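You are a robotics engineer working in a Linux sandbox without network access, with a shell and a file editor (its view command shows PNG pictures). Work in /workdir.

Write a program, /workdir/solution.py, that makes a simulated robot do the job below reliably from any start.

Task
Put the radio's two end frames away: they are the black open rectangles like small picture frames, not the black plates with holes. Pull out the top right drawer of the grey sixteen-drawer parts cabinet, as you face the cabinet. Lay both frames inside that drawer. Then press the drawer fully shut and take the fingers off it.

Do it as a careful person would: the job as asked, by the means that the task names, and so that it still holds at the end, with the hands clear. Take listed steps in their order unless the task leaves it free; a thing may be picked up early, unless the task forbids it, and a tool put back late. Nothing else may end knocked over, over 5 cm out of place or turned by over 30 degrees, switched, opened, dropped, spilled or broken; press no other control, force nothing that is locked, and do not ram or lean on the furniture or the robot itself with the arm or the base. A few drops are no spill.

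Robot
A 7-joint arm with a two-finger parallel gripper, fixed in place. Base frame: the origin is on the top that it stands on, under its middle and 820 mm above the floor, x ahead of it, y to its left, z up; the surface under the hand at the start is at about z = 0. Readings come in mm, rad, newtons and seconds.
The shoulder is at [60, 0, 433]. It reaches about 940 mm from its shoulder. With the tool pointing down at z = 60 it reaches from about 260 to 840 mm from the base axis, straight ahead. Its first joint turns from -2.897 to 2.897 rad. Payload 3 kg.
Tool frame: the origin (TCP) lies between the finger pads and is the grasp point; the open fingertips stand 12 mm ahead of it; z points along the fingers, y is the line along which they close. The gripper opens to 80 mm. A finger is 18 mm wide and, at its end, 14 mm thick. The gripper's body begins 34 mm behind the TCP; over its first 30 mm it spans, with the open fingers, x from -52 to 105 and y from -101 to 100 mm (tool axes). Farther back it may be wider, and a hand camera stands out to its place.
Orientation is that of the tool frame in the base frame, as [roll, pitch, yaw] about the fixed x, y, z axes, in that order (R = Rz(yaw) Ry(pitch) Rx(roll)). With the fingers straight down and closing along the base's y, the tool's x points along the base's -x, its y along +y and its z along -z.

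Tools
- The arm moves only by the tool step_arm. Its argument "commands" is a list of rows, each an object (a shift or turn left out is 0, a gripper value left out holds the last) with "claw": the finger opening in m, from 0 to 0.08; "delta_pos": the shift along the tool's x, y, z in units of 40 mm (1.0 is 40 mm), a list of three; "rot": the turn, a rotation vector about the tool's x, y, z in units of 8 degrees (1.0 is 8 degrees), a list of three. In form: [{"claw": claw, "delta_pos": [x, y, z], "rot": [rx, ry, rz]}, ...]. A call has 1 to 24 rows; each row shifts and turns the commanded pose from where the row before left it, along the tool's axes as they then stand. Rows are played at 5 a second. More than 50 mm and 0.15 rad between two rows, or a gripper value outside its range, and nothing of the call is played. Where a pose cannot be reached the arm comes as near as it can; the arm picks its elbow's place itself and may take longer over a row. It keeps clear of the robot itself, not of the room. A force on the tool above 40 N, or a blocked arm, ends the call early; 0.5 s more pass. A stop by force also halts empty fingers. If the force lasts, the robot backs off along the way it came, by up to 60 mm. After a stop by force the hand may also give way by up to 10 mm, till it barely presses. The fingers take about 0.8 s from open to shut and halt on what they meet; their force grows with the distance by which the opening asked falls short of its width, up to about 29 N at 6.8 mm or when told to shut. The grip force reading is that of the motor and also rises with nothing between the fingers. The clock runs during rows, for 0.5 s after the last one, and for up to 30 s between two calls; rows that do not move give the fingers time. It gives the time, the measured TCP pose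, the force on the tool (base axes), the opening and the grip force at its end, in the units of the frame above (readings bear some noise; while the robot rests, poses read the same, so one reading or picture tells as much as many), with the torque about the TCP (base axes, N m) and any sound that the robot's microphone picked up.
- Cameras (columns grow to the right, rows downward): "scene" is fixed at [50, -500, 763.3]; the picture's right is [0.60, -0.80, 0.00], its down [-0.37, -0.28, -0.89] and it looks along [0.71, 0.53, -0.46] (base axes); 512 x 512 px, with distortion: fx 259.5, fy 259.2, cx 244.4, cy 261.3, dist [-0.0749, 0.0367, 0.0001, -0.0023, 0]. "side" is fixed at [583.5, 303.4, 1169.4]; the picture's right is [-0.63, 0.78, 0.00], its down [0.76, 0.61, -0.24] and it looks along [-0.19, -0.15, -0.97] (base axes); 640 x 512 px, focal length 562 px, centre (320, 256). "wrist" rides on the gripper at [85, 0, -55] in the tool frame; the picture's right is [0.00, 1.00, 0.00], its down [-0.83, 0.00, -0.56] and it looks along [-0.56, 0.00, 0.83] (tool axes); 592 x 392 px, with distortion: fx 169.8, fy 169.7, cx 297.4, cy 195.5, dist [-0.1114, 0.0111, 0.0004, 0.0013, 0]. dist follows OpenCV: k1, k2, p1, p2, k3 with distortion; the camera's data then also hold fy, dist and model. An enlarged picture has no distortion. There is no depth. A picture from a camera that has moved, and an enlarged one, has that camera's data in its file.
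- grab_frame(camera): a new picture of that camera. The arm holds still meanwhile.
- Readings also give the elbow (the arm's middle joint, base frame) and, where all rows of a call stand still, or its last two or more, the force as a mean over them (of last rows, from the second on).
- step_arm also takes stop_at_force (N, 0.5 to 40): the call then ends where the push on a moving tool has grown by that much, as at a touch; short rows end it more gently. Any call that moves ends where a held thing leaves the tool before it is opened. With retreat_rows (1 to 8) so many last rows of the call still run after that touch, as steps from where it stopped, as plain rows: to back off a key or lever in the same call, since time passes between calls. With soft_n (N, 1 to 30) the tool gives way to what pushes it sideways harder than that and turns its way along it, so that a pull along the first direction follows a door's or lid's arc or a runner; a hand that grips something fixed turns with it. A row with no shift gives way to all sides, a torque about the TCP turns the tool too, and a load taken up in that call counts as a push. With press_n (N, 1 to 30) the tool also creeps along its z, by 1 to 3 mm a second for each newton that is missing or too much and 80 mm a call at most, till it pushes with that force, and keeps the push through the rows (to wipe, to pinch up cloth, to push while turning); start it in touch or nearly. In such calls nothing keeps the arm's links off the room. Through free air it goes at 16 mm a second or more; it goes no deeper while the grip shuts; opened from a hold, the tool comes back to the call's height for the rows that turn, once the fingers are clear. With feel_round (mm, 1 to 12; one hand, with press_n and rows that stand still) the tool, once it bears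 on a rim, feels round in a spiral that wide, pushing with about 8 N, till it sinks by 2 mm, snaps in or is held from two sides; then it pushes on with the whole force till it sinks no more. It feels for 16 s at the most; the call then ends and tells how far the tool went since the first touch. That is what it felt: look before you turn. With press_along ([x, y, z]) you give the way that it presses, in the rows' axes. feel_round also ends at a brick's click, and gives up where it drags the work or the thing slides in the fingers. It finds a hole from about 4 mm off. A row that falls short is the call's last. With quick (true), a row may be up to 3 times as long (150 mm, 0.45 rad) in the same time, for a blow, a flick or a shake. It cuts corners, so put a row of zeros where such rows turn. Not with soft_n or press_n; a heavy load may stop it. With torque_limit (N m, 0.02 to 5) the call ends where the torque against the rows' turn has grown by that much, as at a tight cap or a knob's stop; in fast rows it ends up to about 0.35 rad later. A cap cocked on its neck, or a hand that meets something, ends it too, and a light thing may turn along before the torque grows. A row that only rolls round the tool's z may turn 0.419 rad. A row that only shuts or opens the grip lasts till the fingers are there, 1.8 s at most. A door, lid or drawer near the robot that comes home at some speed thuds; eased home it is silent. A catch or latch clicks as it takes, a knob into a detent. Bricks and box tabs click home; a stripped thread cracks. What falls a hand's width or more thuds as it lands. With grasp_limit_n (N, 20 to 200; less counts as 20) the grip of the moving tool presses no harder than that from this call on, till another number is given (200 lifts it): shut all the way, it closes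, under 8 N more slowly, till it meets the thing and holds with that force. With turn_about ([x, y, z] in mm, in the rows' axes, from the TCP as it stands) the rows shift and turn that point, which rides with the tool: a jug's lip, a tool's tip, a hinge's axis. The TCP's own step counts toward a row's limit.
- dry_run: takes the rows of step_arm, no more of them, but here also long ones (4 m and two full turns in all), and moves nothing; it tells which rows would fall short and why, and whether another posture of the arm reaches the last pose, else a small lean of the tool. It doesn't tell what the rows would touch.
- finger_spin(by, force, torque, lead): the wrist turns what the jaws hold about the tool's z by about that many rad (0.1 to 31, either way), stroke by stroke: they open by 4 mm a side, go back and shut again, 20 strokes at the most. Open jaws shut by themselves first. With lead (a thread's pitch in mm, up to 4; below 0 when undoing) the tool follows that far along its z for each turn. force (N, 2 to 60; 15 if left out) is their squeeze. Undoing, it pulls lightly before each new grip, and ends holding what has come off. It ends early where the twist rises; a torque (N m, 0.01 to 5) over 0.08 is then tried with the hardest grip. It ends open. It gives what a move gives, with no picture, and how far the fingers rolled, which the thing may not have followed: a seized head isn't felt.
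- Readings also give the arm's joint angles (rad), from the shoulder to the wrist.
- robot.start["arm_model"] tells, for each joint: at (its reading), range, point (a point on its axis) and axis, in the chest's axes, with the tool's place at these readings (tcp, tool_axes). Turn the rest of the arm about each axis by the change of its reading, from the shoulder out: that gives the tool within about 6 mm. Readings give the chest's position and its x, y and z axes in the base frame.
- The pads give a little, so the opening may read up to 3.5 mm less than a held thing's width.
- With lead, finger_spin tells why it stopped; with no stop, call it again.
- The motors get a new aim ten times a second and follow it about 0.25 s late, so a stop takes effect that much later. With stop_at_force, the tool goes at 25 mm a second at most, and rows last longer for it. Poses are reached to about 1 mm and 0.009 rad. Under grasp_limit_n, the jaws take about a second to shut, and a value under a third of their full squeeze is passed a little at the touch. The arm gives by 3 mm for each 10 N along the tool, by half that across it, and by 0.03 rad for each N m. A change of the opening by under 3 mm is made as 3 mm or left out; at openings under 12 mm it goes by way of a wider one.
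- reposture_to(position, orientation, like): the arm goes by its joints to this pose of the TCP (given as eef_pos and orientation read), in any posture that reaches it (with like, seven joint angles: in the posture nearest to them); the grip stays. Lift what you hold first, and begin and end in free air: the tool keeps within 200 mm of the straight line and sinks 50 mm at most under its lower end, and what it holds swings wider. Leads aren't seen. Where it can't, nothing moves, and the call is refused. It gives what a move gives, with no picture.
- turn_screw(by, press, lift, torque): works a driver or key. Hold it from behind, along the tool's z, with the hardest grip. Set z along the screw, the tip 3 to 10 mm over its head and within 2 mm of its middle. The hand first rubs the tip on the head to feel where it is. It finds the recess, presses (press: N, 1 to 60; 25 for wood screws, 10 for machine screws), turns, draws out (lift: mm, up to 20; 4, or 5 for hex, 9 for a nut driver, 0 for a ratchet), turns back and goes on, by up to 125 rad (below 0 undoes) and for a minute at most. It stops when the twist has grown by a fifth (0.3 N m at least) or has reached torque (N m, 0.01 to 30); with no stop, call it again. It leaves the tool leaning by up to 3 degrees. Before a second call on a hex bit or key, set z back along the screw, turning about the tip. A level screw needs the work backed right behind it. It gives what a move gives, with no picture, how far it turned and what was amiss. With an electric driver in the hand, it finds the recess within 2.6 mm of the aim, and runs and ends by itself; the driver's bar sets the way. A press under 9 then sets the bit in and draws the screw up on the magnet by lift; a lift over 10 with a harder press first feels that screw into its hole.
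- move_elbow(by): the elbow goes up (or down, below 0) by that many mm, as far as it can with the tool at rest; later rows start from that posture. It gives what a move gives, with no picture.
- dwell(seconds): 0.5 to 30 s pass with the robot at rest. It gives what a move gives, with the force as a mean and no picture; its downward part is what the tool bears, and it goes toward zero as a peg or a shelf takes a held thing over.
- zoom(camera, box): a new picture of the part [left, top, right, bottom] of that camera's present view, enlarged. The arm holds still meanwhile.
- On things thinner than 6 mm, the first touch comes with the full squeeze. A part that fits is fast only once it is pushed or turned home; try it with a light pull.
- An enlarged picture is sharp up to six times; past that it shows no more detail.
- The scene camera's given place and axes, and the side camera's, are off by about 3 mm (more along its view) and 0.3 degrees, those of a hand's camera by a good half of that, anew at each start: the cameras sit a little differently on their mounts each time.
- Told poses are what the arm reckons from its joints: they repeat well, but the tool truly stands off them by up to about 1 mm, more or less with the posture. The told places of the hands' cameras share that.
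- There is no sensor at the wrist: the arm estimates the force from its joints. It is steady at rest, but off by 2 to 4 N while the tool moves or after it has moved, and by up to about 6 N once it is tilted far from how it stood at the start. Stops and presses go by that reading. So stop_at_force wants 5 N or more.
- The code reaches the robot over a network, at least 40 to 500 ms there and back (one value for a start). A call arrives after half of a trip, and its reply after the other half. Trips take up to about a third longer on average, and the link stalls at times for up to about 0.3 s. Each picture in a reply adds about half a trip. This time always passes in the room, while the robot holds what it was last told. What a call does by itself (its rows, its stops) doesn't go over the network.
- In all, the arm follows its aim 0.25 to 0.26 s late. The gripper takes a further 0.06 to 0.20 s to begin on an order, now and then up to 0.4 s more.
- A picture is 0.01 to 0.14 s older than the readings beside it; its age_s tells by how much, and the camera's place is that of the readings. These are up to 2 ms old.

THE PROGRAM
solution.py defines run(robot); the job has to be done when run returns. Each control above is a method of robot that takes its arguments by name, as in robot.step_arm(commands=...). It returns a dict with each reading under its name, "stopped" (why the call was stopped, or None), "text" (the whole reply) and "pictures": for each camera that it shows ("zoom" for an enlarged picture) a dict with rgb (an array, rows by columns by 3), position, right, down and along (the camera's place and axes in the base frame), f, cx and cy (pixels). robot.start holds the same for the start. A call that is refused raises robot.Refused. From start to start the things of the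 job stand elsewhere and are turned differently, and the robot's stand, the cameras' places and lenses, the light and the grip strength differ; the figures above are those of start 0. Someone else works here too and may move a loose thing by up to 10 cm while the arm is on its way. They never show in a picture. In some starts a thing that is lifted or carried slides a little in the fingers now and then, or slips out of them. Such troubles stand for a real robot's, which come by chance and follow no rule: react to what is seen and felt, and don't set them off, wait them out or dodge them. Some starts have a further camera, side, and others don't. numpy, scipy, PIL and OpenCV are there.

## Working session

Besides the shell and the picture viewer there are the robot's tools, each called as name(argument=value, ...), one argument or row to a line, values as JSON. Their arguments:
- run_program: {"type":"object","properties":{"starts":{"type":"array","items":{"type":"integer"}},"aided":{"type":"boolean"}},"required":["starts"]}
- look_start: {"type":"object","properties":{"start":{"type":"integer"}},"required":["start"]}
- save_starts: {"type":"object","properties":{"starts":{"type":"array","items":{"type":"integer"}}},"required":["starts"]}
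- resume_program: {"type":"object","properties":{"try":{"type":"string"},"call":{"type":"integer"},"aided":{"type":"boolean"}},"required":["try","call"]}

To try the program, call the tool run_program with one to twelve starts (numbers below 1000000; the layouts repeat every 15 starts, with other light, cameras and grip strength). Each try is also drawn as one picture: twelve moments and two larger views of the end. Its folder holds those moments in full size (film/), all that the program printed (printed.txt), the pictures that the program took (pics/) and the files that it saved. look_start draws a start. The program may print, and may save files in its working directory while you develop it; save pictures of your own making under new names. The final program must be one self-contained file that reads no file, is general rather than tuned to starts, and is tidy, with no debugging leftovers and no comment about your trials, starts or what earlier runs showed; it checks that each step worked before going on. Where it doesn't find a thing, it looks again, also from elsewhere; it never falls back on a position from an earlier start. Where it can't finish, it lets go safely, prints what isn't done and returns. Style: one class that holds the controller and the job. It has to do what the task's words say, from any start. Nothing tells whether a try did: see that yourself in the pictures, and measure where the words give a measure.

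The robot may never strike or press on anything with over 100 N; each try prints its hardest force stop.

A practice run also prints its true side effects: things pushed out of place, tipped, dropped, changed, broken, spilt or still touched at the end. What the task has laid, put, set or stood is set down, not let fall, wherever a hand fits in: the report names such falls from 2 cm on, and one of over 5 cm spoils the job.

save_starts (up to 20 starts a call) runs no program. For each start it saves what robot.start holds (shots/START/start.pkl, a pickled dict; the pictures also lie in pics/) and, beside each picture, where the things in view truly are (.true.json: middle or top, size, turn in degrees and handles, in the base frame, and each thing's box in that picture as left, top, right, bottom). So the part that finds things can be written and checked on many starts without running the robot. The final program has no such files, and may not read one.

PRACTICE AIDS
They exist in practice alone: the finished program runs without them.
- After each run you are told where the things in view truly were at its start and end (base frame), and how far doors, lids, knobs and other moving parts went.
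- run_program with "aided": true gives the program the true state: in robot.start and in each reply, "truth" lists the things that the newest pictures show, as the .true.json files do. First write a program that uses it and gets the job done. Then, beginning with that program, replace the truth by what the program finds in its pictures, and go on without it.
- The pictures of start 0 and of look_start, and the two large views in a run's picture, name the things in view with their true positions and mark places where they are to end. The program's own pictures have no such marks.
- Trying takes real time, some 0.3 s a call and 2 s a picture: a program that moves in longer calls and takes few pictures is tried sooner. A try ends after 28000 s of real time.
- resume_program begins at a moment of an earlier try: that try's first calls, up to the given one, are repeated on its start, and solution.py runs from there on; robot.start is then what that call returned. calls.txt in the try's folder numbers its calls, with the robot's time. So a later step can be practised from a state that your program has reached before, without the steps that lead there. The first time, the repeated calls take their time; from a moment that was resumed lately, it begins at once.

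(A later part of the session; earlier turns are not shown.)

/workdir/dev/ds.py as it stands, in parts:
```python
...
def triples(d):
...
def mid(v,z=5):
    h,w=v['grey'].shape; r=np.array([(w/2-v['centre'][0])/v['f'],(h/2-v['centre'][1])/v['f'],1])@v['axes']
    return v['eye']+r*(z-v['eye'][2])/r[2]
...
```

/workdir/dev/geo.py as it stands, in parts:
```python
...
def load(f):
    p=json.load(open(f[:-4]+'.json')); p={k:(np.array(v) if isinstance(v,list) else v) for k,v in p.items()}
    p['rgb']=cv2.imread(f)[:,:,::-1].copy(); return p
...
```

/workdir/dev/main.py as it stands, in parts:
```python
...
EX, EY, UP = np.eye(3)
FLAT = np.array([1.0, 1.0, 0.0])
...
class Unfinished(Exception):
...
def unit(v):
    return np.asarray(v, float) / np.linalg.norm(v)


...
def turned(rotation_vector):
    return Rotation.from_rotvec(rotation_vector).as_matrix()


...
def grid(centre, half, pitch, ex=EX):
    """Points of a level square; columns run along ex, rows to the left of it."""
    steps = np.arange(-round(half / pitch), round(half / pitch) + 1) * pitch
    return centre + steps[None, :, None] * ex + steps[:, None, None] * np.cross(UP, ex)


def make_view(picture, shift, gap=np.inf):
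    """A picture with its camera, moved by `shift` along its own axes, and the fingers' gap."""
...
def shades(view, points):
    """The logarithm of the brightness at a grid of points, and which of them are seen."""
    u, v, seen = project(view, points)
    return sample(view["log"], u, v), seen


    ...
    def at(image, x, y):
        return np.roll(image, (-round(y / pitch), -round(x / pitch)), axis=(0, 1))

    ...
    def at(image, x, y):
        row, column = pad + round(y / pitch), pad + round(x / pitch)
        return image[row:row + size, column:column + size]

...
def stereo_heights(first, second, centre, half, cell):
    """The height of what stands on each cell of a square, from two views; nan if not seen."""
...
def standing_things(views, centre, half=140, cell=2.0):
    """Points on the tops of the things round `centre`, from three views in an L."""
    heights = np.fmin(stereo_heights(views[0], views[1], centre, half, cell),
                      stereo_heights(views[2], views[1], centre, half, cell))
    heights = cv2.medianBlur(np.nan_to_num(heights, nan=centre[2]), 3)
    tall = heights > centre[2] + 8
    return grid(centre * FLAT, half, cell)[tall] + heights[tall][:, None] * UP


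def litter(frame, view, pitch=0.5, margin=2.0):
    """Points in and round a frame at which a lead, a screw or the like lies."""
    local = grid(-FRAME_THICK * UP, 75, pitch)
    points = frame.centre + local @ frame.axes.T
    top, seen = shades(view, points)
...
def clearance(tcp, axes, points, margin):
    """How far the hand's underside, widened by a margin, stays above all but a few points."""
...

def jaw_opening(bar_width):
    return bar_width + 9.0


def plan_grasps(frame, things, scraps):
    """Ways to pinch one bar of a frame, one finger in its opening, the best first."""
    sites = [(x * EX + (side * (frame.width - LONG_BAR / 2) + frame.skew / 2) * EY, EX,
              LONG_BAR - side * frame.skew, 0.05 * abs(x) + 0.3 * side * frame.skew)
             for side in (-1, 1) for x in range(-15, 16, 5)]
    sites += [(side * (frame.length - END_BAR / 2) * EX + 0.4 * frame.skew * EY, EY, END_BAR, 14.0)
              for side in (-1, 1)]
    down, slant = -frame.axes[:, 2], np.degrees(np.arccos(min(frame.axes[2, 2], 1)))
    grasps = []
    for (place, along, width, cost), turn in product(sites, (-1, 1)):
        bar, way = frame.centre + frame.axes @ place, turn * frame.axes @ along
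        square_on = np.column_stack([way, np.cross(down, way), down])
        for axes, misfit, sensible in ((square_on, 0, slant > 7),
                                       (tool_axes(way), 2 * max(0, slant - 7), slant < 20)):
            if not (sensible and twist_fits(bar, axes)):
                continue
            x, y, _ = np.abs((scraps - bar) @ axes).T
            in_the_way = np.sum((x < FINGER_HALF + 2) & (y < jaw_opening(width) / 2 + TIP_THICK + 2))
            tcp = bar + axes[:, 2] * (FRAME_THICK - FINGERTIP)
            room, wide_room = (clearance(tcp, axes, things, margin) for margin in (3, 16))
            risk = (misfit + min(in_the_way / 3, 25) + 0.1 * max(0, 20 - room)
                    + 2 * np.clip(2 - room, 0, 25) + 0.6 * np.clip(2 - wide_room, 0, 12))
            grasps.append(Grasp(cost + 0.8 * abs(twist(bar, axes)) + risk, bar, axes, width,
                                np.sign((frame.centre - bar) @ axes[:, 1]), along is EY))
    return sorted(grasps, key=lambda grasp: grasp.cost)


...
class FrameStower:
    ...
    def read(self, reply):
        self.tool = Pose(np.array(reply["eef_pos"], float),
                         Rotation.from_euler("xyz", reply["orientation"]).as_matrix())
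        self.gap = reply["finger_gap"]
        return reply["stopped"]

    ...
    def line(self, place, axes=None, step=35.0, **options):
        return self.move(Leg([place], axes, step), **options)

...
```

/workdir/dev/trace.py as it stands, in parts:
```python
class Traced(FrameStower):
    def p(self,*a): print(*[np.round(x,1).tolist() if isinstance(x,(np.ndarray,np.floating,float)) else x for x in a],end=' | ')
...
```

run_program(
  starts=[55,12,11],
  aided=true,
)

```text
start 55: the program ran to its end; ended at 549 s after 319 calls; force stops 0; side effects: screw box lid was changed; end frame was dropped, not set down; picture: runs/028_start55/film.png
truly, at the start (base frame, mm): top right parts cabinet drawer middle [177.0, 763.0, 248.0], slid to 0.0 (shut 0.0, open 125.0); end frame middle [371.0, 221.0, 4.0], turned -42.0 degrees; top right parts cabinet drawer inside top [178.0, 764.0, 231.0], turned -45.0 degrees; end frame middle [397.0, 308.0, 3.0], turned -140.0 degrees
truly, at the end (base frame, mm): top right parts cabinet drawer middle [177.0, 763.0, 248.0], slid to -0.0 (shut 0.0, open 125.0); end frame middle [158.0, 766.0, 233.0], turned -135.0 degrees; end frame middle [35.0, 715.0, 3.0], turned -99.0 degrees; red toroid core middle [76.0, 787.0, 235.0], turned -32.0 degrees; top third parts cabinet drawer middle [108.0, 832.0, 248.0], slid to 0.0 (shut 0.0, open 125.0); top second parts cabinet drawer middle [40.0, 900.0, 248.0], slid to 0.0 (shut 0.0, open 125.0); second third parts cabinet drawer middle [108.0, 832.0, 175.0], slid to 0.0 (shut 0.0, open 125.0); second right parts cabinet drawer middle [177.0, 763.0, 175.0], slid to 0.0 (shut 0.0, open 125.0); second second parts cabinet drawer middle [40.0, 900.0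, 175.0], slid to 0.0 (shut 0.0, open 125.0); top left parts cabinet drawer middle [-29.0, 969.0, 248.0], slid to 0.0 (shut 0.0, open 125.0); third third parts cabinet drawer middle [108.0, 832.0, 102.0], slid to 0.0 (shut 0.0, open 125.0); hexagon coax adapter middle [141.0, 722.0, 91.0], turned -57.0 degrees; third right parts cabinet drawer middle [177.0, 763.0, 102.0], slid to 0.0 (shut 0.0, open 125.0); second left parts cabinet drawer middle [-29.0, 969.0, 175.0], slid to 0.0 (shut 0.0, open 125.0); third second parts cabinet drawer middle [40.0, 900.0, 102.0], slid to 0.0 (shut 0.0, open 125.0); bottom third parts cabinet drawer middle [108.0, 832.0, 29.0], slid to 0.0 (shut 0.0, open 125.0)
truly, parts that move: top right parts cabinet drawer slides from 0 (shut) to 125 (open) mm: 0 at the start, 0 to 123.1 on the way, -0 at the end; clear screw box lid turns from 0 (shut) to 175 (open) degrees: 95 at the start, 54 to 95 on the way, 54 at the end; top third parts cabinet drawer slides from 0 (shut) to 125 (open) mm: 0 at the start, 0 to 0 on the way, 0 at the end; top second parts cabinet drawer slides from 0 (shut) to 125 (open) mm: 0 at the start, 0 to 0 on the way, 0 at the end; second third parts cabinet drawer slides from 0 (shut) to 125 (open) mm: 0 at the start, 0 to 0 on the way, 0 at the end; second right parts cabinet drawer slides from 0 (shut) to 125 (open) mm: 0 at the start, 0 to 0 on the way, 0 at the end; second second parts cabinet drawer slides from 0 (shut) to 125 (open) mm: 0 at the start, 0 to 0 on the way, 0 at the end; top left parts cabinet drawer slides from 0 (shut) to 125 (open) mm: 0 at the start, 0 to 0 on the way, 0 at the end
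got [96, 477, 5] 2  | 
pick c1 w7 t0 9.0  | hand 0.95 0.1 0.6  | DROP 56 160 322 | got [6, 374, 5] 0  | 
pick c15 w7 t0 8.8 NOLAY | got [85, 458, 5] 2  | 
pick c0 w11 t0 FAIL z48.3  | got [85, 458, 6] 1  | 
pick c1 w7 t0 8.5  | TEXT 203.9 heard: thud | STOP 203.9 [405, 428, 108] stopped in row 9: the held thing left the tool; the commanded pose is  | SHORT [405.0, 427.8, 108.4] [277.1, 555.8, 108.4] | got [18, 424, 8] 3  | 
pick c10 w7 t0 5.6  | hand 0.89 1.9 4.4  | DROP 56 120 322 | NONE [58, 120, 7] [([177, 520, 6], 0), ([63, -66, 5], 0)] | got [177, 521, 7] 0  | 
pick c0 w11 t0 8.5  | STOP 286.0 [352, 482, 109] stopped in row 13: the held thing left the tool; the commanded pose is | SHORT [351.7, 481.8, 109.0] [277.1, 555.8, 108.4] | got [10, 385, 5] 0  | 
pick c4 w8 t0 8.8  | hand 0.91 4.3 5.2 SLID | got [78, 518, 5] 1  | 
pick c0 w11 t0 9.1  | hand 0.99 0.5 1.8  | z 254.9 | dark 2208 | NONE [393, -3, 52] [([63, -66, 5], 0)] | NONE [203, 280, 52] [([63, -66, 5], 0)] | NONE [63, -67, 7] [([63, -66, 5], 0)] | SHORT [-193.7, 455.5, 344.3] [-200.4, 436.1, 345.0] | NONE [393, -42, 52] [([63, -66, 5], 0)] | NONE [203, 280, 52] [([63, -66, 5], 0)] | NONE [64, -67, 6] [([63, -66, 5], 0)] | NONE [64, -67, 6] [([63, -66, 5], 0)] | FETCH | got [63, -66, 4] 2  | Stopped: a frame lies where the hand has no room.
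Not done: 1 of the end frames not laid in the drawer.
wrist (88, [6.0, 217.0, 110.0], -0.2) |

start 12: the program ran to its end; ended at 396 s after 256 calls; force stops 0; side effects: end frame was dropped, not set down; end frame was dropped, not set down; picture: runs/028_start12/film.png
truly, at the start (base frame, mm): top right parts cabinet drawer middle [665.0, 364.0, 248.0], slid to 0.0 (shut 0.0, open 125.0); end frame middle [418.0, -156.0, 4.0], turned -87.0 degrees; end frame middle [588.0, -33.0, 3.0], turned -88.0 degrees; top third parts cabinet drawer middle [665.0, 461.0, 248.0], slid to 0.0 (shut 0.0, open 125.0)
truly, at the end (base frame, mm): top right parts cabinet drawer middle [665.0, 364.0, 248.0], slid to -0.0 (shut 0.0, open 125.0); end frame middle [656.0, 381.0, 233.0], turned 178.0 degrees; top right parts cabinet drawer inside top [667.0, 364.0, 231.0], turned -90.0 degrees; end frame middle [641.0, 377.0, 238.0], turned -174.0 degrees; red toroid core middle [610.0, 453.0, 235.0], turned -77.0 degrees; red toroid core middle [639.0, 464.0, 235.0], turned -80.0 degrees; top third parts cabinet drawer middle [665.0, 461.0, 248.0], slid to 0.0 (shut 0.0, open 125.0); red toroid core middle [667.0, 461.0, 235.0], turned -81.0 degrees; quartz crystal middle [609.0, 351.0, 160.0], turned -94.0 degrees; second right parts cabinet drawer middle [665.0, 364.0, 175.0], slid to 0.0 (shut 0.0, open 125.0); spare control knob middle [612.0, 462.0, 165.0], turned -98.0 degrees; second third parts cabinet drawer middle [665.0, 461.0, 175.0], slid to 0.0 (shut 0.0, open 125.0); top second parts cabinet drawer middle [665.0, 558.0, 248.0], slid to 0.0 (shut 0.0, open 125.0); hexagon coax adapter middle [611.0, 360.0, 91.0], turned -102.0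 degrees; third right parts cabinet drawer middle [665.0, 364.0, 102.0], slid to 0.0 (shut 0.0, open 125.0); second second parts cabinet drawer middle [665.0, 558.0, 175.0], slid to 0.0 (shut 0.0, open 125.0)
truly, parts that move: top right parts cabinet drawer slides from 0 (shut) to 125 (open) mm: 0 at the start, 0 to 122.5 on the way, -0 at the end; top third parts cabinet drawer slides from 0 (shut) to 125 (open) mm: 0 at the start, 0 to 0 on the way, 0 at the end; top second parts cabinet drawer slides from 0 (shut) to 125 (open) mm: 0 at the start, 0 to 0 on the way, 0 at the end; second third parts cabinet drawer slides from 0 (shut) to 125 (open) mm: 0 at the start, 0 to 0 on the way, 0 at the end; second right parts cabinet drawer slides from 0 (shut) to 125 (open) mm: 0 at the start, 0 to 0 on the way, 0 at the end; second second parts cabinet drawer slides from 0 (shut) to 125 (open) mm: 0 at the start, 0 to 0 on the way, 0 at the end; top left parts cabinet drawer slides from 0 (shut) to 125 (open) mm: 0 at the start, 0 to 0 on the way, 0 at the end; charger's contact lid turns from 0 (shut) to 110 (open) degrees: -0 at the start, -0 to 0.1 on the way, 0 at the end
got [4, 397, 6] 0  | 
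pick c32 w11 t0 7.4  | hand 0.96 0.7 3.6  | DROP 56 160 322 | NONE [56, 161, 6] [([174, 522, 5], 0), ([16, 366, 4], 180)] | got [174, 521, 7] 1  | 
pick c1 w11 t0 7.7  | hand 0.98 1.4 1.8  | DROP 56 120 322 | got [137, -38, 4] 2  | FETCH | got [137, -38, 1] 3 [([137, -36, 4], 180), ([16, 366, 4], 180)] | 
pick c7 w12 t0 FAIL z31.7  | got [137, -38, 5] 2  | 
pick c14 w7 t0 8.5  | STOP 236.0 [588, 39, 108] stopped in row 20: the held thing left the tool; the commanded pose is | SHORT [588.5, 39.3, 107.7] [571.7, -27.5, 108.6] | got [50, 297, 22] 17  | 
pick c0 w11 t17 4.2  | hand 0.95 1.3 1.5  | STOP 301.6 [536, 355, 301] stopped in row 13: the held thing left the tool; the commanded pose is | SHORT [536.0, 355.4, 301.4] [537.0, 356.9, 282.6] | dark 2237 | NONE [390, -11, 51] [([16, 366, 4], 180)] | NONE [306, -61, 51] [([16, 366, 4], 180)] | got [16, 365, 4] 2  | 
pick c3 w7 t0 8.9  | hand 0.97 0.9 1.7  | STOP 370.8 [526, 373, 316] stopped in row 13: the held thing left the tool; the commanded pose is | SHORT [525.9, 373.2, 315.9] [526.2, 373.8, 282.6] | dark 1546 | wrist (20, [6.0, 218.0, 110.0], 0.77) |

start 11: the program ran to its end; ended at 259 s after 156 calls; force stops 1, the hardest at 40 N; side effects: end frame was dropped, not set down; picture: runs/028_start11/film.png
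truly, at the start (base frame, mm): top right parts cabinet drawer middle [283.0, 657.0, 248.0], slid to 0.0 (shut 0.0, open 125.0); end frame middle [477.0, 115.0, 4.0], turned -42.0 degrees; end frame middle [538.0, 229.0, 6.0], turned 30.0 degrees
truly, at the end (base frame, mm): top right parts cabinet drawer middle [283.0, 657.0, 248.0], slid to -0.0 (shut 0.0, open 125.0); end frame middle [291.0, 661.0, 233.0], turned -135.0 degrees; top right parts cabinet drawer inside top [284.0, 658.0, 231.0], turned -45.0 degrees; end frame middle [259.0, 655.0, 237.0], turned 46.0 degrees; red toroid core middle [182.0, 681.0, 235.0], turned -32.0 degrees; red toroid core middle [194.0, 709.0, 235.0], turned -35.0 degrees; top third parts cabinet drawer middle [214.0, 726.0, 248.0], slid to 0.0 (shut 0.0, open 125.0); red toroid core middle [216.0, 727.0, 235.0], turned -36.0 degrees; quartz crystal middle [253.0, 608.0, 160.0], turned -49.0 degrees; second right parts cabinet drawer middle [283.0, 657.0, 175.0], slid to 0.0 (shut 0.0, open 125.0); spare control knob middle [176.0, 688.0, 165.0], turned -53.0 degrees; second third parts cabinet drawer middle [214.0, 726.0, 175.0], slid to 0.0 (shut 0.0, open 125.0); top second parts cabinet drawer middle [146.0, 794.0, 248.0], slid to 0.0 (shut 0.0, open 125.0); hexagon coax adapter middle [247.0, 616.0, 91.0], turned -57.0 degrees; third right parts cabinet drawer middle [283.0, 657.0, 102.0], slid to 0.0 (shut 0.0, open 125.0); second second parts cabinet drawer middle [146.0, 794.0, 175.0], slid to 0.0 (shut 0.0, open 125.0)
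truly, parts that move: top right parts cabinet drawer slides from 0 (shut) to 125 (open) mm: 0 at the start, 0 to 121.6 on the way, -0 at the end; top third parts cabinet drawer slides from 0 (shut) to 125 (open) mm: 0 at the start, 0 to 0 on the way, 0 at the end; top second parts cabinet drawer slides from 0 (shut) to 125 (open) mm: 0 at the start, 0 to 0 on the way, 0 at the end; second third parts cabinet drawer slides from 0 (shut) to 125 (open) mm: 0 at the start, 0 to 0 on the way, 0 at the end; second right parts cabinet drawer slides from 0 (shut) to 125 (open) mm: 0 at the start, 0 to 0 on the way, 0 at the end; second second parts cabinet drawer slides from 0 (shut) to 125 (open) mm: 0 at the start, 0 to 0 on the way, 0 at the end; top left parts cabinet drawer slides from 0 (shut) to 125 (open) mm: 0 at the start, 0 to 0 on the way, 0 at the end; third third parts cabinet drawer slides from 0 (shut) to 125 (open) mm: 0 at the start, 0 to 0 on the way, 0 at the end
got [175, 521, 6] 1  | 
pick c1 w11 t0 9.0  | hand 0.93 0.6 1.7  | DROP 56 160 322 | got [35, 208, 8] 7  | 
pick c0 w11 t0 6.0  | hand 0.87 0.7 3.3  | DROP 56 120 322 | got [29, 348, 4] 1  | 
pick c14 w7 t0 9.4  | hand 0.97 1.5 1.4  | STOP 188.0 [177, 548, 260] stopped in row 7: the force on the tool passed its limit at 40 N (the  | z 260.2 | dark 2231 | got [52, 487, 8] 3  | 
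pick c0 w12 t0 5.9  | hand 0.95 1.1 3.5  | z 255.5 | dark 2126 | wrist (20, [24.0, 192.0, 34.0], 0.26) |
```

```bash
cd /workdir; tr '\n' ';' < runs/028_start55/calls.txt | cut -c1500-3200; echo; ls runs/028_start55/pics/*.png | xargs -n1 basename | tr '\n' ' '; cat dev/ds.py; cat dev/t20.py; cat dev/mont.py
```

```text
 142.4 s step_arm;84 144.3 s step_arm;85 145.8 s step_arm;86 147.1 s step_arm;87 147.3 s zoom;88 148.6 s step_arm;89 148.8 s zoom;90 150.2 s step_arm;91 150.3 s zoom;92 155.6 s step_arm;93 155.8 s zoom;94 157.2 s step_arm;95 157.3 s zoom;96 158.8 s step_arm;97 159.0 s zoom;98 163.2 s zoom;99 164.8 s step_arm;100 167.8 s step_arm;101 169.3 s step_arm;102 169.6 s zoom;103 170.9 s step_arm;104 172.6 s step_arm;105 174.1 s step_arm;106 175.6 s step_arm;107 178.6 s step_arm;108 178.8 s zoom;109 180.2 s step_arm;110 180.3 s zoom;111 181.7 s step_arm;112 181.9 s zoom;113 185.4 s zoom;114 187.2 s step_arm;115 190.3 s step_arm;116 191.8 s step_arm;117 191.9 s zoom;118 193.2 s step_arm;119 195.8 s step_arm;120 198.7 s step_arm;121 199.8 s step_arm;122 201.6 s step_arm;123 203.9 s step_arm;124 205.2 s step_arm;125 207.3 s step_arm;126 207.5 s zoom;127 208.9 s step_arm;128 209.0 s zoom;129 210.4 s step_arm;130 210.6 s zoom;131 213.1 s zoom;132 214.8 s step_arm;133 217.1 s step_arm;134 218.4 s step_arm;135 218.6 s zoom;136 219.8 s step_arm;137 222.4 s step_arm;138 225.8 s step_arm;139 226.9 s step_arm;140 228.8 s step_arm;141 231.8 s step_arm;142 232.0 s zoom;143 234.7 s step_arm;144 235.8 s step_arm;145 237.1 s step_arm;146 238.2 s step_arm;147 239.3 s step_arm;148 240.4 s step_arm;149 242.3 s step_arm;150 242.5 s zoom;151 243.8 s step_arm;152 244.0 s zoom;153 245.5 s step_arm;154 245.7 s zoom;155 249.8 s step_arm;156 250.0 s zoom;157 251.4 s step_arm;158 251.6 s zoom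;159 253.0 s step_arm;160 253.1 s zoom;161 258.6 s step_arm;162 260.2 s step_arm;163 260.3 s zoom;164 261.7 s step_arm;165 261.9 s zoom;166 263.2 s step_arm;167 263.4 s zoom;168 267.1 s zoom;169 269.1 s step_arm;170 271.9

000_scene.png 000_side.png 000_wrist.png 005_zoom.png 006_zoom.png 007_wrist.png 010_zoom.png 011_wrist.png 014_zoom.png 015_wrist.png 019_zoom.png 021_zoom.png 037_zoom.png 042_zoom.png 044_zoom.png 046_zoom.png 047_zoom.png 052_zoom.png 062_zoom.png 071_zoom.png 074_zoom.png 076_zoom.png 080_zoom.png 082_zoom.png 084_zoom.png 085_zoom.png 090_zoom.png 107_zoom.png 109_zoom.png 112_zoom.png 114_zoom.png 116_zoom.png 119_zoom.png 120_zoom.png 125_zoom.png 132_zoom.png 134_zoom.png 136_zoom.png 137_zoom.png 142_zoom.png 152_zoom.png 154_zoom.png 156_zoom.png 157_zoom.png 162_zoom.png 170_zoom.png 179_zoom.png 181_zoom.png 183_zoom.png 185_zoom.png 188_zoom.png 190_zoom.png 193_zoom.png 195_zoom.png 197_zoom.png 198_zoom.png 203_zoom.png 213_zoom.png 215_zoom.png 217_zoom.png 219_zoom.png 222_zoom.png 224_zoom.png 225_zoom.png 229_zoom.png 237_zoom.png 247_zoom.png 249_zoom.png 251_zoom.png 252_zoom.png 257_zoom.png 264_zoom.png 272_zoom.png 276_zoom.png 278_zoom.png 280_zoom.png 285_zoom.png 287_zoom.png 289_zoom.png 291_zoom.png 293_zoom.png 296_zoom.png 298_zoom.png 300_zoom.png 302_zoom.png 309_zoom.png 311_zoom.png 313_zoom.png 315_zoom.png 317_zoom.png 320_zoom.png 322_zoom.png 324_zoom.png 327_zoom.png 330_zoom.png 332_zoom.png 334_zoom.png 336_zoom.png 350_zoom.png 352_zoom.png 354_zoom.png 356_zoom.png 358_zoom.png 360_zoom.png 361_zoom.png """inspect triples from saved runs -> candidates with labels"""
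from geo import load
from main import *
import glob,json,re,os,pickle,sys
from multiprocessing import Pool
def truth_frames(start):
    T=json.load(open(f'../shots/{start%15}/pics/000_scene.true.json')); T=T if isinstance(T,list) else T.get('things',T)
    out=[np.array(t['centre']) for t in T if t['name']=='end frame']
    for cam in ('wrist','side'):
        f=f'../shots/{start%15}/pics/000_{cam}.true.json'
        if os.path.exists(f):
            T=json.load(open(f)); T=T if isinstance(T,list) else T.get('things',T)
            out+=[np.array(t['centre']) for t in T if t['name']=='end frame']
    return out
def triples(d):
    fs=sorted(glob.glob(d+'/pics/*_zoom.json'),key=lambda f:int(os.path.basename(f).split('_')[0])); J=[json.load(open(f)) for f in fs]; out=[]
    for k in range(len(fs)-2):
        P=np.array([J[k+i]['position'] for i in range(3)])
        a,b=P[1]-P[0],P[2]-P[1]
        if abs(np.linalg.norm(a)-45)<5 and abs(np.linalg.norm(b)-60)<5 and np.ptp(P[:,2])<3:
            close=fs[k+3][:-5]+'.png' if k+3<len(fs) and np.linalg.norm(np.array(J[k+3]['position'])-P[2])<1 else None
            out.append(([f[:-5]+'.png' for f in fs[k:k+3]],close))
    return out
def mid(v,z=5):
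    h,w=v['grey'].shape; r=np.array([(w/2-v['centre'][0])/v['f'],(h/2-v['centre'][1])/v['f'],1])@v['axes']
    return v['eye']+r*(z-v['eye'][2])/r[2]
def work(a):
    d,(fs,close)=a
    views=[make_view(load(f),np.zeros(3)) for f in fs]; v=views[2]
    place=mid(v)
    out=[]
    for h in (5,25,48):
        for sc,spot,yaw in spot_frames(v,at_height(place,h),200)[:4]:
            f,sh=fit_frame(views,level_frame(spot,yaw),(9,5,3,1.5),12,0.15,1)
            if sh>0.35: out.append((d,fs,close,sc,tuple(f),sh))
    return out
if __name__=='__main__':
    jobs=[(d,t) for d in sorted(glob.glob(sys.argv[1])) for t in triples(d)]
    print(len(jobs))
    with Pool(os.cpu_count()) as p: R=sum(p.map(work,jobs),[])
    pickle.dump(R,open(sys.argv[2],'wb')); print(len(R))
from ds import *
import sys
rows=[]
for d,k in (('../runs/018_start10',1),('../runs/018_start1',1),('../runs/018_start9',1)):
    fs,close=triples(d)[k]; views=[make_view(load(f),np.zeros(3)) for f in fs]
    c=mid(views[2],0)
    a=stereo_heights(views[0],views[1],c,140,2.0); b=stereo_heights(views[2],views[1],c,140,2.0)
    m=cv2.medianBlur(np.nan_to_num(np.fmin(a,b),nan=0),3)
    def col(h):
        im=cv2.applyColorMap(np.uint8(np.clip(np.nan_to_num(h,nan=0)*255/90,0,255)),cv2.COLORMAP_JET); im[np.isnan(h)]=0
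        return cv2.resize(im,(282,282),interpolation=cv2.INTER_NEAREST)
    g=np.uint8(np.clip(np.exp(shades(views[1],grid(c+70*UP,140,1.0))[0])*1.5,0,255)); g=cv2.resize(cv2.cvtColor(g,cv2.COLOR_GRAY2BGR),(282,282))
    rows.append(np.hstack([g,col(a),col(b),col(m)]))
cv2.imwrite('m.png',np.vstack(rows))
import sys,cv2,numpy as np
out,n=sys.argv[1],int(sys.argv[2]); fs=sys.argv[3:]
ims=[cv2.imread(f) for f in fs]
H=max(i.shape[0] for i in ims); W=max(i.shape[1] for i in ims)
T=[]
for f,i in zip(fs,ims):
    t=np.zeros((H,W,3),np.uint8); t[:i.shape[0],:i.shape[1]]=i; cv2.putText(t,f[-32:],(3,14),0,0.45,(0,255,255),1); T.append(t)
while len(T)%n: T.append(np.zeros((H,W,3),np.uint8))
cv2.imwrite(out,np.vstack([np.hstack(T[k:k+n]) for k in range(0,len(T),n)]))
```

```bash
cd /workdir/dev; cat > t23.py <<'EOF'
from ds import *
import sys
rows=[]
for a in sys.argv[1:]:
    d,k=a.split(':'); fs,close=triples('../runs/'+d)[int(k)]; print(fs); views=[make_view(load(f),np.zeros(3)) for f in fs]
    c=mid(views[2],0)
    a=stereo_heights(views[0],views[1],c,140,2.0); b=stereo_heights(views[2],views[1],c,140,2.0)
    m=cv2.medianBlur(np.nan_to_num(np.fmin(a,b),nan=0),3)
    S=400
    def col(h):
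        im=cv2.applyColorMap(np.uint8(np.clip(np.nan_to_num(h,nan=0)*255/90,0,255)),cv2.COLORMAP_JET); im[np.isnan(h)]=0
        return cv2.resize(im,(S,S),interpolation=cv2.INTER_NEAREST)
    g=[cv2.resize(cv2.cvtColor(np.uint8(np.clip(np.exp(shades(v,grid(c+77*UP,140,0.7))[0])*1.5,0,255)),cv2.COLOR_GRAY2BGR),(S,S)) for v in views[1:]]
    rows.append(np.hstack(g+[col(a),col(b),col(m)]))
cv2.imwrite('m.png',np.vstack(rows))
EOF
python -c "
from ds import *
print([t[0][0][-12:] for t in triples('../runs/028_start55')])"; python t23.py 028_start55:0 028_start55:4
```

```text
['042_zoom.png', '071_zoom.png', '080_zoom.png', '107_zoom.png', '114_zoom.png', '132_zoom.png', '152_zoom.png', '179_zoom.png', '185_zoom.png', '193_zoom.png', '213_zoom.png', '219_zoom.png', '247_zoom.png', '276_zoom.png', '285_zoom.png', '298_zoom.png', '309_zoom.png', '320_zoom.png', '332_zoom.png', '350_zoom.png', '356_zoom.png']
['../runs/028_start55/pics/042_zoom.png', '../runs/028_start55/pics/044_zoom.png', '../runs/028_start55/pics/046_zoom.png']
['../runs/028_start55/pics/114_zoom.png', '../runs/028_start55/pics/116_zoom.png', '../runs/028_start55/pics/119_zoom.png']
```

View /workdir/dev/m.png

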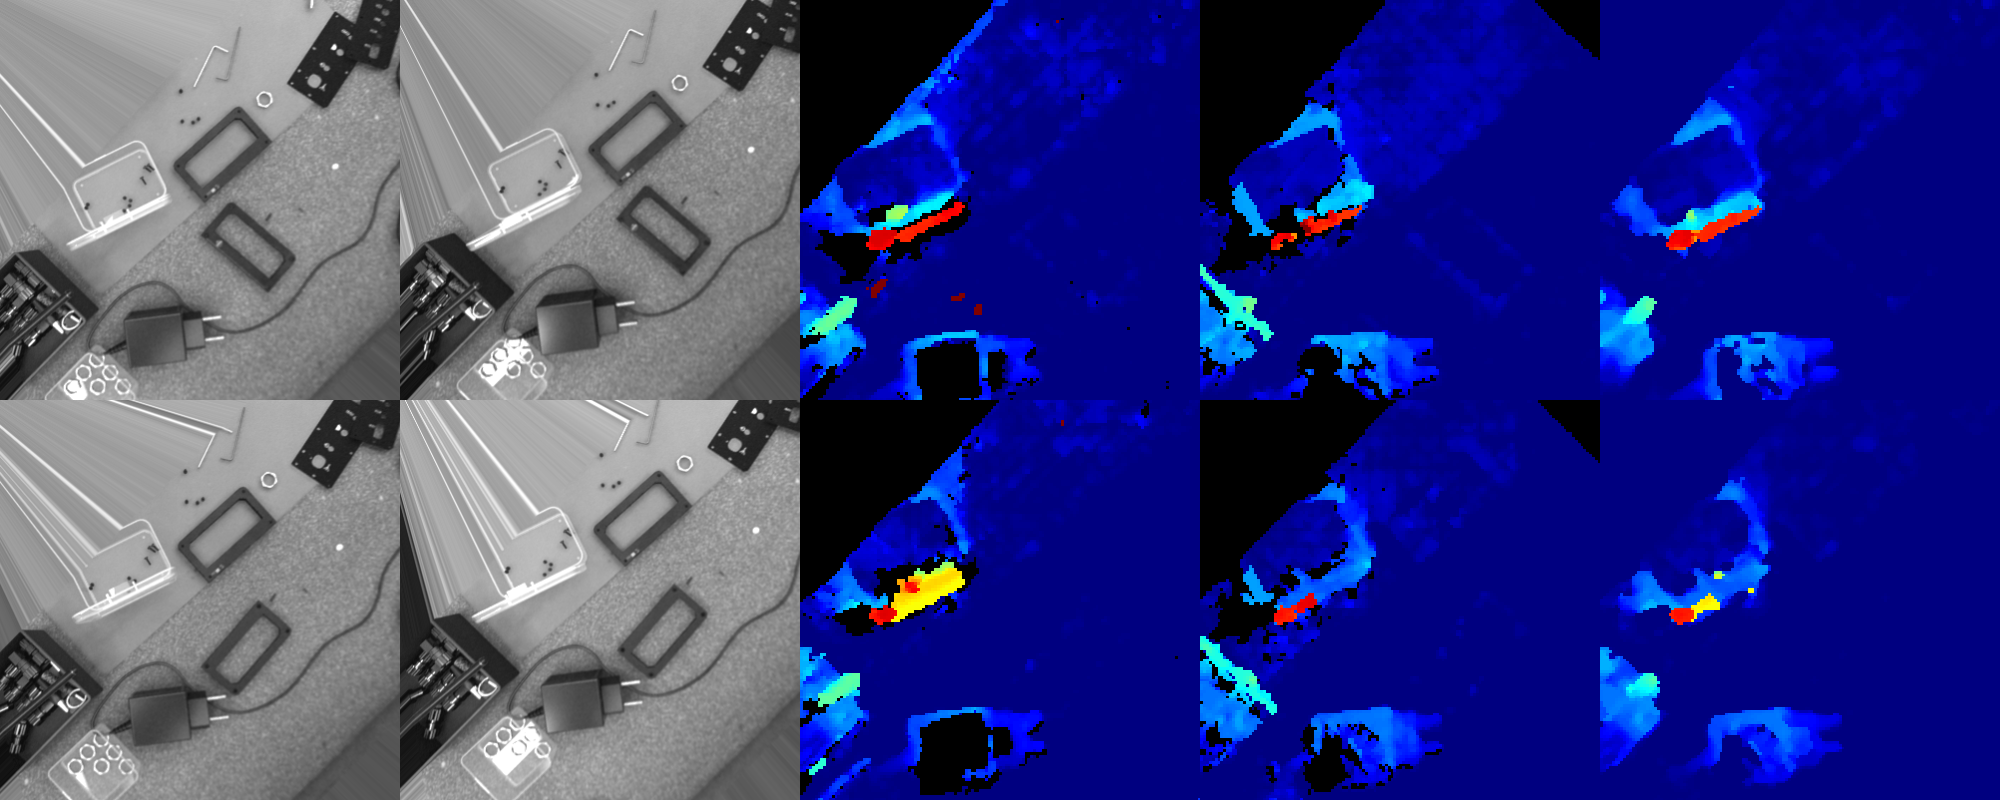

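```bash
cd /workdir/dev; cat > t24.py <<'EOF'
from ds import *
CAB={0:(592.5,415,180),1:(196,642,225),2:(161,677,225),3:(90,748,225),10:(126,712,225),11:(232,606,225)}
for k in (4,5,9,12,13,14): CAB[k]=(592.5,364.5,180)
CAB[6]=CAB[8]=CAB[1]; CAB[7]=CAB[2]
def job(a):
    d,(fs,close)=a; start=int(d.split('start')[-1]); views=[make_view(load(f),np.zeros(3)) for f in fs]
    c=mid(views[2],0); x,y,yaw=CAB[start%15]
    A=stereo_heights(views[0],views[1],c,140,2.0); B=stereo_heights(views[2],views[1],c,140,2.0)
    G=(grid(c*FLAT,140,2.0)-[x,y,0])@turned(np.radians(yaw)*UP)
    return fs,A,B,G[...,:2].astype('f4'),views[1]['eye'][2]
if __name__=='__main__':
    jobs=[(d,t) for d in sorted(glob.glob('../runs/0[12]*')) if int(d.split('/')[-1][:3]) not in (25,26,27) for t in triples(d)]
    with Pool(os.cpu_count()) as p: R=p.map(job,jobs)
    pickle.dump(R,open('st.pkl','wb')); print(len(R))
    S=np.zeros((400,300)); N=np.zeros((400,300)); S2=S.copy()
    for fs,A,B,G,z in R:
        ij=np.round((G+[200,100])/2).astype(int); ok=(ij>=0).all(2)&(ij[...,0]<300)&(ij[...,1]<400)&np.isfinite(np.fmin(A,B))
        np.add.at(N,(ij[ok][:,1],ij[ok][:,0]),1); np.add.at(S,(ij[ok][:,1],ij[ok][:,0]),np.fmin(A,B)[ok]>48); np.add.at(S2,(ij[ok][:,1],ij[ok][:,0]),np.fmax(A,B)[ok]>48)
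    ims=[]
    for s in (S,S2):
        im=cv2.applyColorMap(np.uint8(s/np.maximum(N,3)*255),cv2.COLORMAP_JET); im=cv2.resize(im,None,fx=2,fy=2,interpolation=cv2.INTER_NEAREST)
        for g in range(-100,700,100): cv2.putText(im,str(g),(0,g+100),0,0.4,(255,255,255),1); cv2.putText(im,str(g),(g+200,10),0,0.4,(255,255,255),1)
        ims.append(im)
    cv2.imwrite('m.png',np.hstack(ims))
EOF
nproc; time python t24.py
```

```text
2
166
real	0m21.325s
user	0m32.070s
sys	0m7.594s
```

View /workdir/dev/m.png

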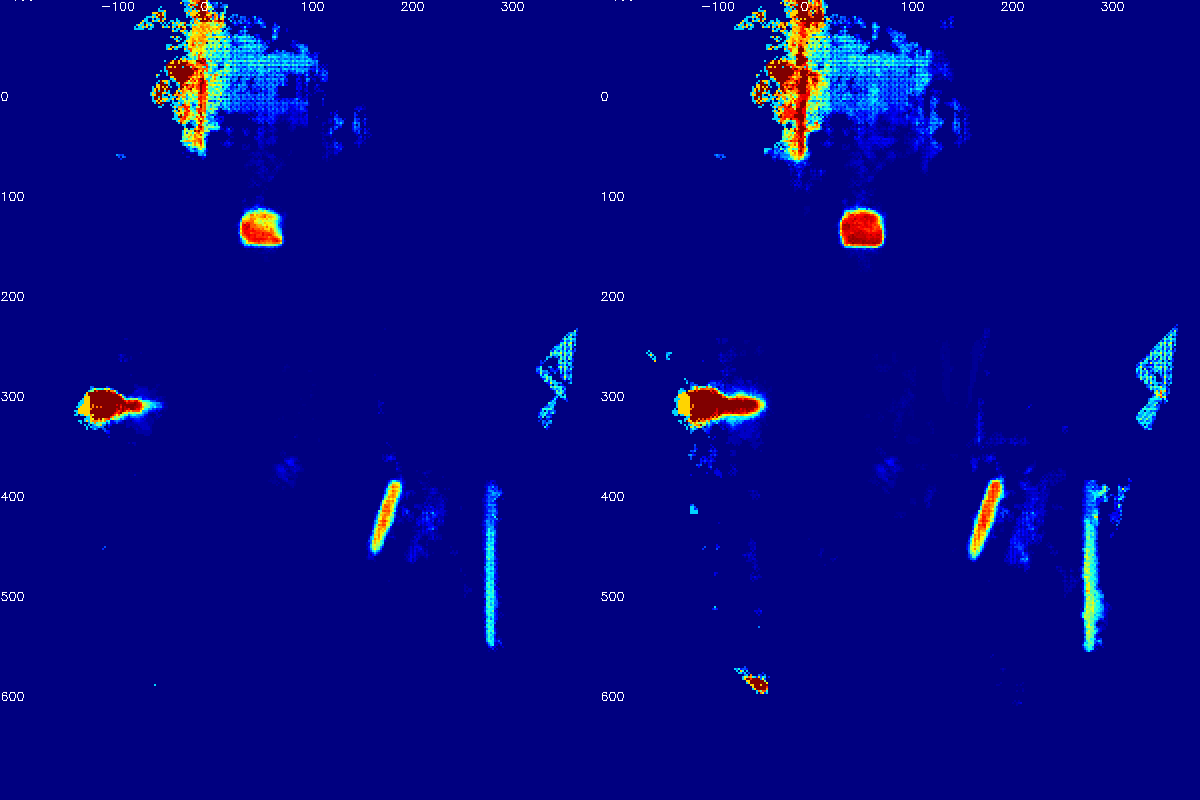

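```bash
cd /workdir/dev; cat > t25.py <<'EOF'
import pickle,numpy as np,cv2
R=pickle.load(open('st.pkl','rb'))
L=np.linspace([185,388],[163,454],8)
def cov(H,G,L):
    P=G[H>52]
    return np.mean([len(P)>0 and np.sum(np.linalg.norm(P-l,axis=1)<9)>=3 for l in L])
def false(H,G):
    x,y=G[...,0],G[...,1]
    known=(y<170)|(x<-45)|(x>265)|((x>150)&(x<240)&(y>370)&(y<470))
    return int(np.sum((H>45)&~known))
out=[];F=[]
for fs,A,B,G,z in R:
    mn=cv2.medianBlur(np.nan_to_num(np.fmin(A,B),nan=0),3); mx=cv2.medianBlur(np.nan_to_num(np.fmax(A,B),nan=0),3)
    c=G[70,70]; F.append((false(mn,G),false(mx,G)))
    near=L[np.linalg.norm(L-c,axis=1)<128]
    if len(near)>=3: out.append((cov(mn,G,near),cov(mx,G,near),len(near),np.round(c).tolist(),round(z),fs[0][8:-9]))
print(len(out))
for o in sorted(out)[:22]: print(np.round(o[:2],2),*o[2:])
F=np.array(F); print(np.percentile(F,[50,75,90,95,99,100],axis=0).T)
EOF
python t25.py
```

```text
58
[0. 0.] 3 [68.0, 505.0] 285 015_start8/pics/070
[0. 0.] 3 [69.0, 502.0] 285 017_start8/pics/118
[0. 0.] 3 [69.0, 505.0] 286 016_start8/pics/036
[0. 0.] 3 [70.0, 502.0] 287 016_start8/pics/061
[0. 0.] 4 [71.0, 503.0] 287 016_start8/pics/086
[0. 0.] 5 [66.0, 471.0] 285 015_start6/pics/070
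[0. 0.] 5 [88.0, 333.0] 287 028_start11/pics/117
[0. 0.] 7 [60.0, 376.0] 286 015_start31/pics/037
[0. 0.] 7 [63.0, 371.0] 285 015_start16/pics/036
[0. 0.] 7 [77.0, 355.0] 285 028_start12/pics/256
[0. 0.] 8 [63.0, 377.0] 285 018_start1/pics/043
[0. 0.] 8 [64.0, 383.0] 285 024_start12/pics/041
[0. 0.] 8 [65.0, 374.0] 285 015_start1/pics/037
[0. 0.] 8 [65.0, 385.0] 284 028_start12/pics/041
[0. 0.] 8 [66.0, 376.0] 284 028_start55/pics/080
[0. 0.] 8 [66.0, 398.0] 285 028_start55/pics/152
[0. 0.] 8 [69.0, 385.0] 284 028_start55/pics/219
[0. 0.] 8 [70.0, 438.0] 285 024_start7/pics/070
[0. 0.] 8 [71.0, 437.0] 285 024_start7/pics/092
[0. 0.] 8 [73.0, 367.0] 282 024_start12/pics/070
[0. 0.] 8 [83.0, 452.0] 285 024_start7/pics/048
[0. 0.] 8 [84.0, 453.0] 286 023_start7/pics/082
[[  0.     7.75  22.5   29.5   52.8   59.  ]
 [ 16.    48.75  83.5  111.75 142.8  211.  ]]
```

```bash
cd /workdir/dev; python - <<'EOF'
s=open('t24.py').read()
s=s.replace("c=mid(views[2],0);","out=unit((views[1]['eye']-views[0]['eye'])*FLAT); c=views[1]['eye']*FLAT+55*out-30*np.cross(UP,out);")
open('t24.py','w').write(s)
EOF
python t24.py; python t25.py
```

```text
166
38
[0. 0.] 3 [63.0, 497.0] 284 024_start47/pics/232
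[0. 0.] 3 [200.0, 281.0] 331 028_start55/pics/309
[0. 0.] 5 [85.0, 497.0] 285 028_start55/pics/247
[0. 0.] 7 [180.0, 520.0] 307 028_start55/pics/193
[0. 0.] 8 [82.0, 459.0] 284 028_start55/pics/132
[0.38 0.88] 8 [81.0, 461.0] 284 028_start55/pics/114
[0.57 0.57] 7 [94.0, 479.0] 286 018_start10/pics/074
[0.6 0.8] 5 [83.0, 499.0] 286 028_start55/pics/107
[0.67 1.  ] 6 [67.0, 362.0] 285 018_start1/pics/100
[0.71 0.86] 7 [94.0, 478.0] 285 023_start10/pics/074
[0.71 0.86] 7 [174.0, 524.0] 286 015_start31/pics/071
[0.8 1. ] 5 [203.0, 306.0] 330 018_start1/pics/124
[0.8 1. ] 5 [205.0, 309.0] 330 018_start1/pics/246
[0.83 1.  ] 6 [117.0, 519.0] 288 024_start47/pics/202
[0.86 0.86] 7 [94.0, 479.0] 285 028_start55/pics/042
[0.86 0.86] 7 [173.0, 521.0] 285 015_start6/pics/036
[0.86 0.86] 7 [173.0, 522.0] 285 017_start8/pics/036
[0.86 0.86] 7 [174.0, 519.0] 285 024_start12/pics/224
[0.86 0.86] 7 [174.0, 523.0] 286 015_start8/pics/036
[0.86 0.86] 7 [174.0, 524.0] 286 017_start8/pics/061
[0.86 0.86] 7 [175.0, 523.0] 285 023_start10/pics/041
[0.86 0.86] 7 [176.0, 524.0] 285 018_start10/pics/041
[[  0.    12.    25.5   42.75  65.05  68.  ]
 [ 31.    63.   113.   139.75 176.8  343.  ]]
```

```bash
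cd /workdir/dev; cat > t26.py <<'EOF'
import pickle,numpy as np,cv2
exec(open('t25.py').read().split('out=[]')[0])
def areaf(H,n):
    _,lab,st,_=cv2.connectedComponentsWithStats(np.uint8(H>40)); return np.where((st[lab,4]>=n)|(H<=40),H,0)
def opened(H,k): return cv2.morphologyEx(H,cv2.MORPH_OPEN,np.ones((k,k),np.uint8))
M={'min':lambda A,B:cv2.medianBlur(np.nan_to_num(np.fmin(A,B),nan=0),3),
 'max3':lambda A,B:cv2.medianBlur(np.nan_to_num(np.fmax(A,B),nan=0),3),
 'max5':lambda A,B:cv2.medianBlur(np.nan_to_num(np.fmax(A,B),nan=0),5),
 'max3a40':lambda A,B:areaf(cv2.medianBlur(np.nan_to_num(np.fmax(A,B),nan=0),3),40),
 'max3a70':lambda A,B:areaf(cv2.medianBlur(np.nan_to_num(np.fmax(A,B),nan=0),3),70),
 'max3o3':lambda A,B:opened(cv2.medianBlur(np.nan_to_num(np.fmax(A,B),nan=0),3),3)}
for name,m in M.items():
    C=[];F=[]
    for fs,A,B,G,z in R:
        H=m(A,B); F.append(false(H,G)); near=L[np.linalg.norm(L-G[70,70],axis=1)<128]
        if len(near)>=5 and not ('028_start55' in fs[0] and int(fs[0][-12:-9])>125): C.append(cov(H,G,near))
    print(name,np.round(np.sort(C)[:8],2),np.mean(C).round(2),np.percentile(F,[50,75,90,95,100]))
EOF
python t26.py
```

```text
min [0.38 0.57 0.6  0.67 0.71 0.71 0.8  0.8 ] 0.83 [ 0.   12.   25.5  42.75 68.  ]
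max3 [0.57 0.8  0.86 0.86 0.86 0.86 0.86 0.86] 0.93 [ 31.    63.   113.   139.75 343.  ]
max5 [0.57 0.71 0.75 0.8  0.83 0.86 0.86 0.86] 0.92 [ 21.    51.75  86.   111.5  319.  ]
max3a40 [0.57 0.8  0.86 0.86 0.86 0.86 0.86 0.86] 0.93 [ 22.   54.   90.  123.5 343. ]
max3a70 [0.57 0.8  0.86 0.86 0.86 0.86 0.86 0.86] 0.93 [ 16.    51.    80.5  102.75 343.  ]
max3o3 [0.57 0.57 0.75 0.8  0.86 0.86 0.86 0.86] 0.92 [ 22.    53.75  87.   111.   306.  ]
```

```bash
cd /workdir; python - <<'EOF'
p='dev/main.py'; s=open(p).read()
def rep(a,b,n=1):
    global s
    assert s.count(a)==n,(a,s.count(a)); s=s.replace(a,b)
rep('''    """Points on the tops of the things round `centre`, from three views in an L."""
    heights = np.fmin(stereo_heights(views[0], views[1], centre, half, cell),
                      stereo_heights(views[2], views[1], centre, half, cell))
    heights = cv2.medianBlur(np.nan_to_num(heights, nan=centre[2]), 3)
    tall = heights > centre[2] + 8
    return grid(centre * FLAT, half, cell)[tall] + heights[tall][:, None] * UP
''','''    """Points on the tops of the things round `centre`, from three views in an L.

    Gives those that both pairs of views show, and those that either shows: a pair misses
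    the edge of a clear thing where that runs along its base line.
    """
    pairs = [stereo_heights(view, views[1], centre, half, cell) for view in views[::2]]
    floor, things = grid(centre * FLAT, half, cell), []
    for heights in (np.fmin(*pairs), np.fmax(*pairs)):
        heights = cv2.medianBlur(np.nan_to_num(heights, nan=centre[2]), 3)
        things.append((floor + heights[..., None] * UP)[heights > centre[2] + 8])
    return things
''')
rep('''def jaw_opening(''','''def crowding(tcp, axes, points):
    """The cost of having the hand there among these points."""
    room, wide_room = (clearance(tcp, axes, points, margin) for margin in (3, 16))
    return (0.1 * max(0, 20 - room) + 2 * np.clip(2 - room, 0, 25)
            + 0.6 * np.clip(2 - wide_room, 0, 12))


def jaw_opening(''')
rep('''            room, wide_room = (clearance(tcp, axes, things, margin) for margin in (3, 16))
            risk = (misfit + min(in_the_way / 3, 25) + 0.1 * max(0, 20 - room)
                    + 2 * np.clip(2 - room, 0, 25) + 0.6 * np.clip(2 - wide_room, 0, 12))
''','''            risk = (misfit + min(in_the_way / 3, 25)
                    + np.dot([0.6, 0.4], [crowding(tcp, axes, points) for points in things]))
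''')
open(p,'w').write(s)
EOF
tr '\n' ';' < runs/028_start11/calls.txt | cut -c1900-2700
cat > solution.py <<'EOF'
import numpy as np, re
def run(robot):
    print(robot.start['text'][:900])
    def tr(r): print([(t['centre'],t.get('tilt')) for t in r['truth'] if t['name']=='end frame'])
    tr(robot.zoom(camera='wrist',box=[170,100,430,330]))
    robot.grab_frame(camera='side')
EOF
```

```text
s step_arm;105 172.3 s step_arm;106 175.3 s step_arm;107 176.5 s step_arm;108 178.4 s step_arm;109 181.8 s step_arm;110 181.9 s zoom;111 185.7 s step_arm;112 188.0 s step_arm;113 189.0 s step_arm;114 190.9 s step_arm;115 194.2 s step_arm;116 195.2 s step_arm;117 195.4 s zoom;118 196.6 s step_arm;119 199.6 s step_arm;120 201.3 s step_arm;121 201.4 s zoom;122 202.8 s step_arm;123 203.0 s zoom;124 204.3 s step_arm;125 204.5 s zoom;126 206.7 s zoom;127 208.3 s step_arm;128 209.5 s step_arm;129 210.8 s step_arm;130 210.9 s zoom;131 212.2 s step_arm;132 214.8 s step_arm;133 217.8 s step_arm;134 218.9 s step_arm;135 220.8 s step_arm;136 224.0 s step_arm;137 224.1 s zoom;138 227.8 s step_arm;139 229.8 s step_arm;140 230.9 s step_arm;141 232.8 s step_arm;142 233.8 s step_arm;143 234.9 s step_arm;144
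```

```bash
cd /workdir; cat > solution.py <<'EOF'
import numpy as np, re
def run(robot):
    print(robot.start['text'][:900])
    def tr(r): print(r['eef_pos'],r['finger_gap'],[(t['centre'],t.get('tilt')) for t in r['truth'] if t['name']=='end frame'])
    tr(robot.zoom(camera='wrist',box=[170,100,430,330]))
    tr(robot.grab_frame(camera='scene'))
    r=robot.step_arm(commands=[{'claw':0.0125}]); print(r['text'][-200:])
    tr(robot.zoom(camera='wrist',box=[170,100,430,330]))
    r=robot.step_arm(commands=[{'delta_pos':[0,0,-0.4]}]*2); print(r['text'][-200:])
    tr(robot.zoom(camera='wrist',box=[170,100,430,330]))
EOF
```

```text
(no output)
```

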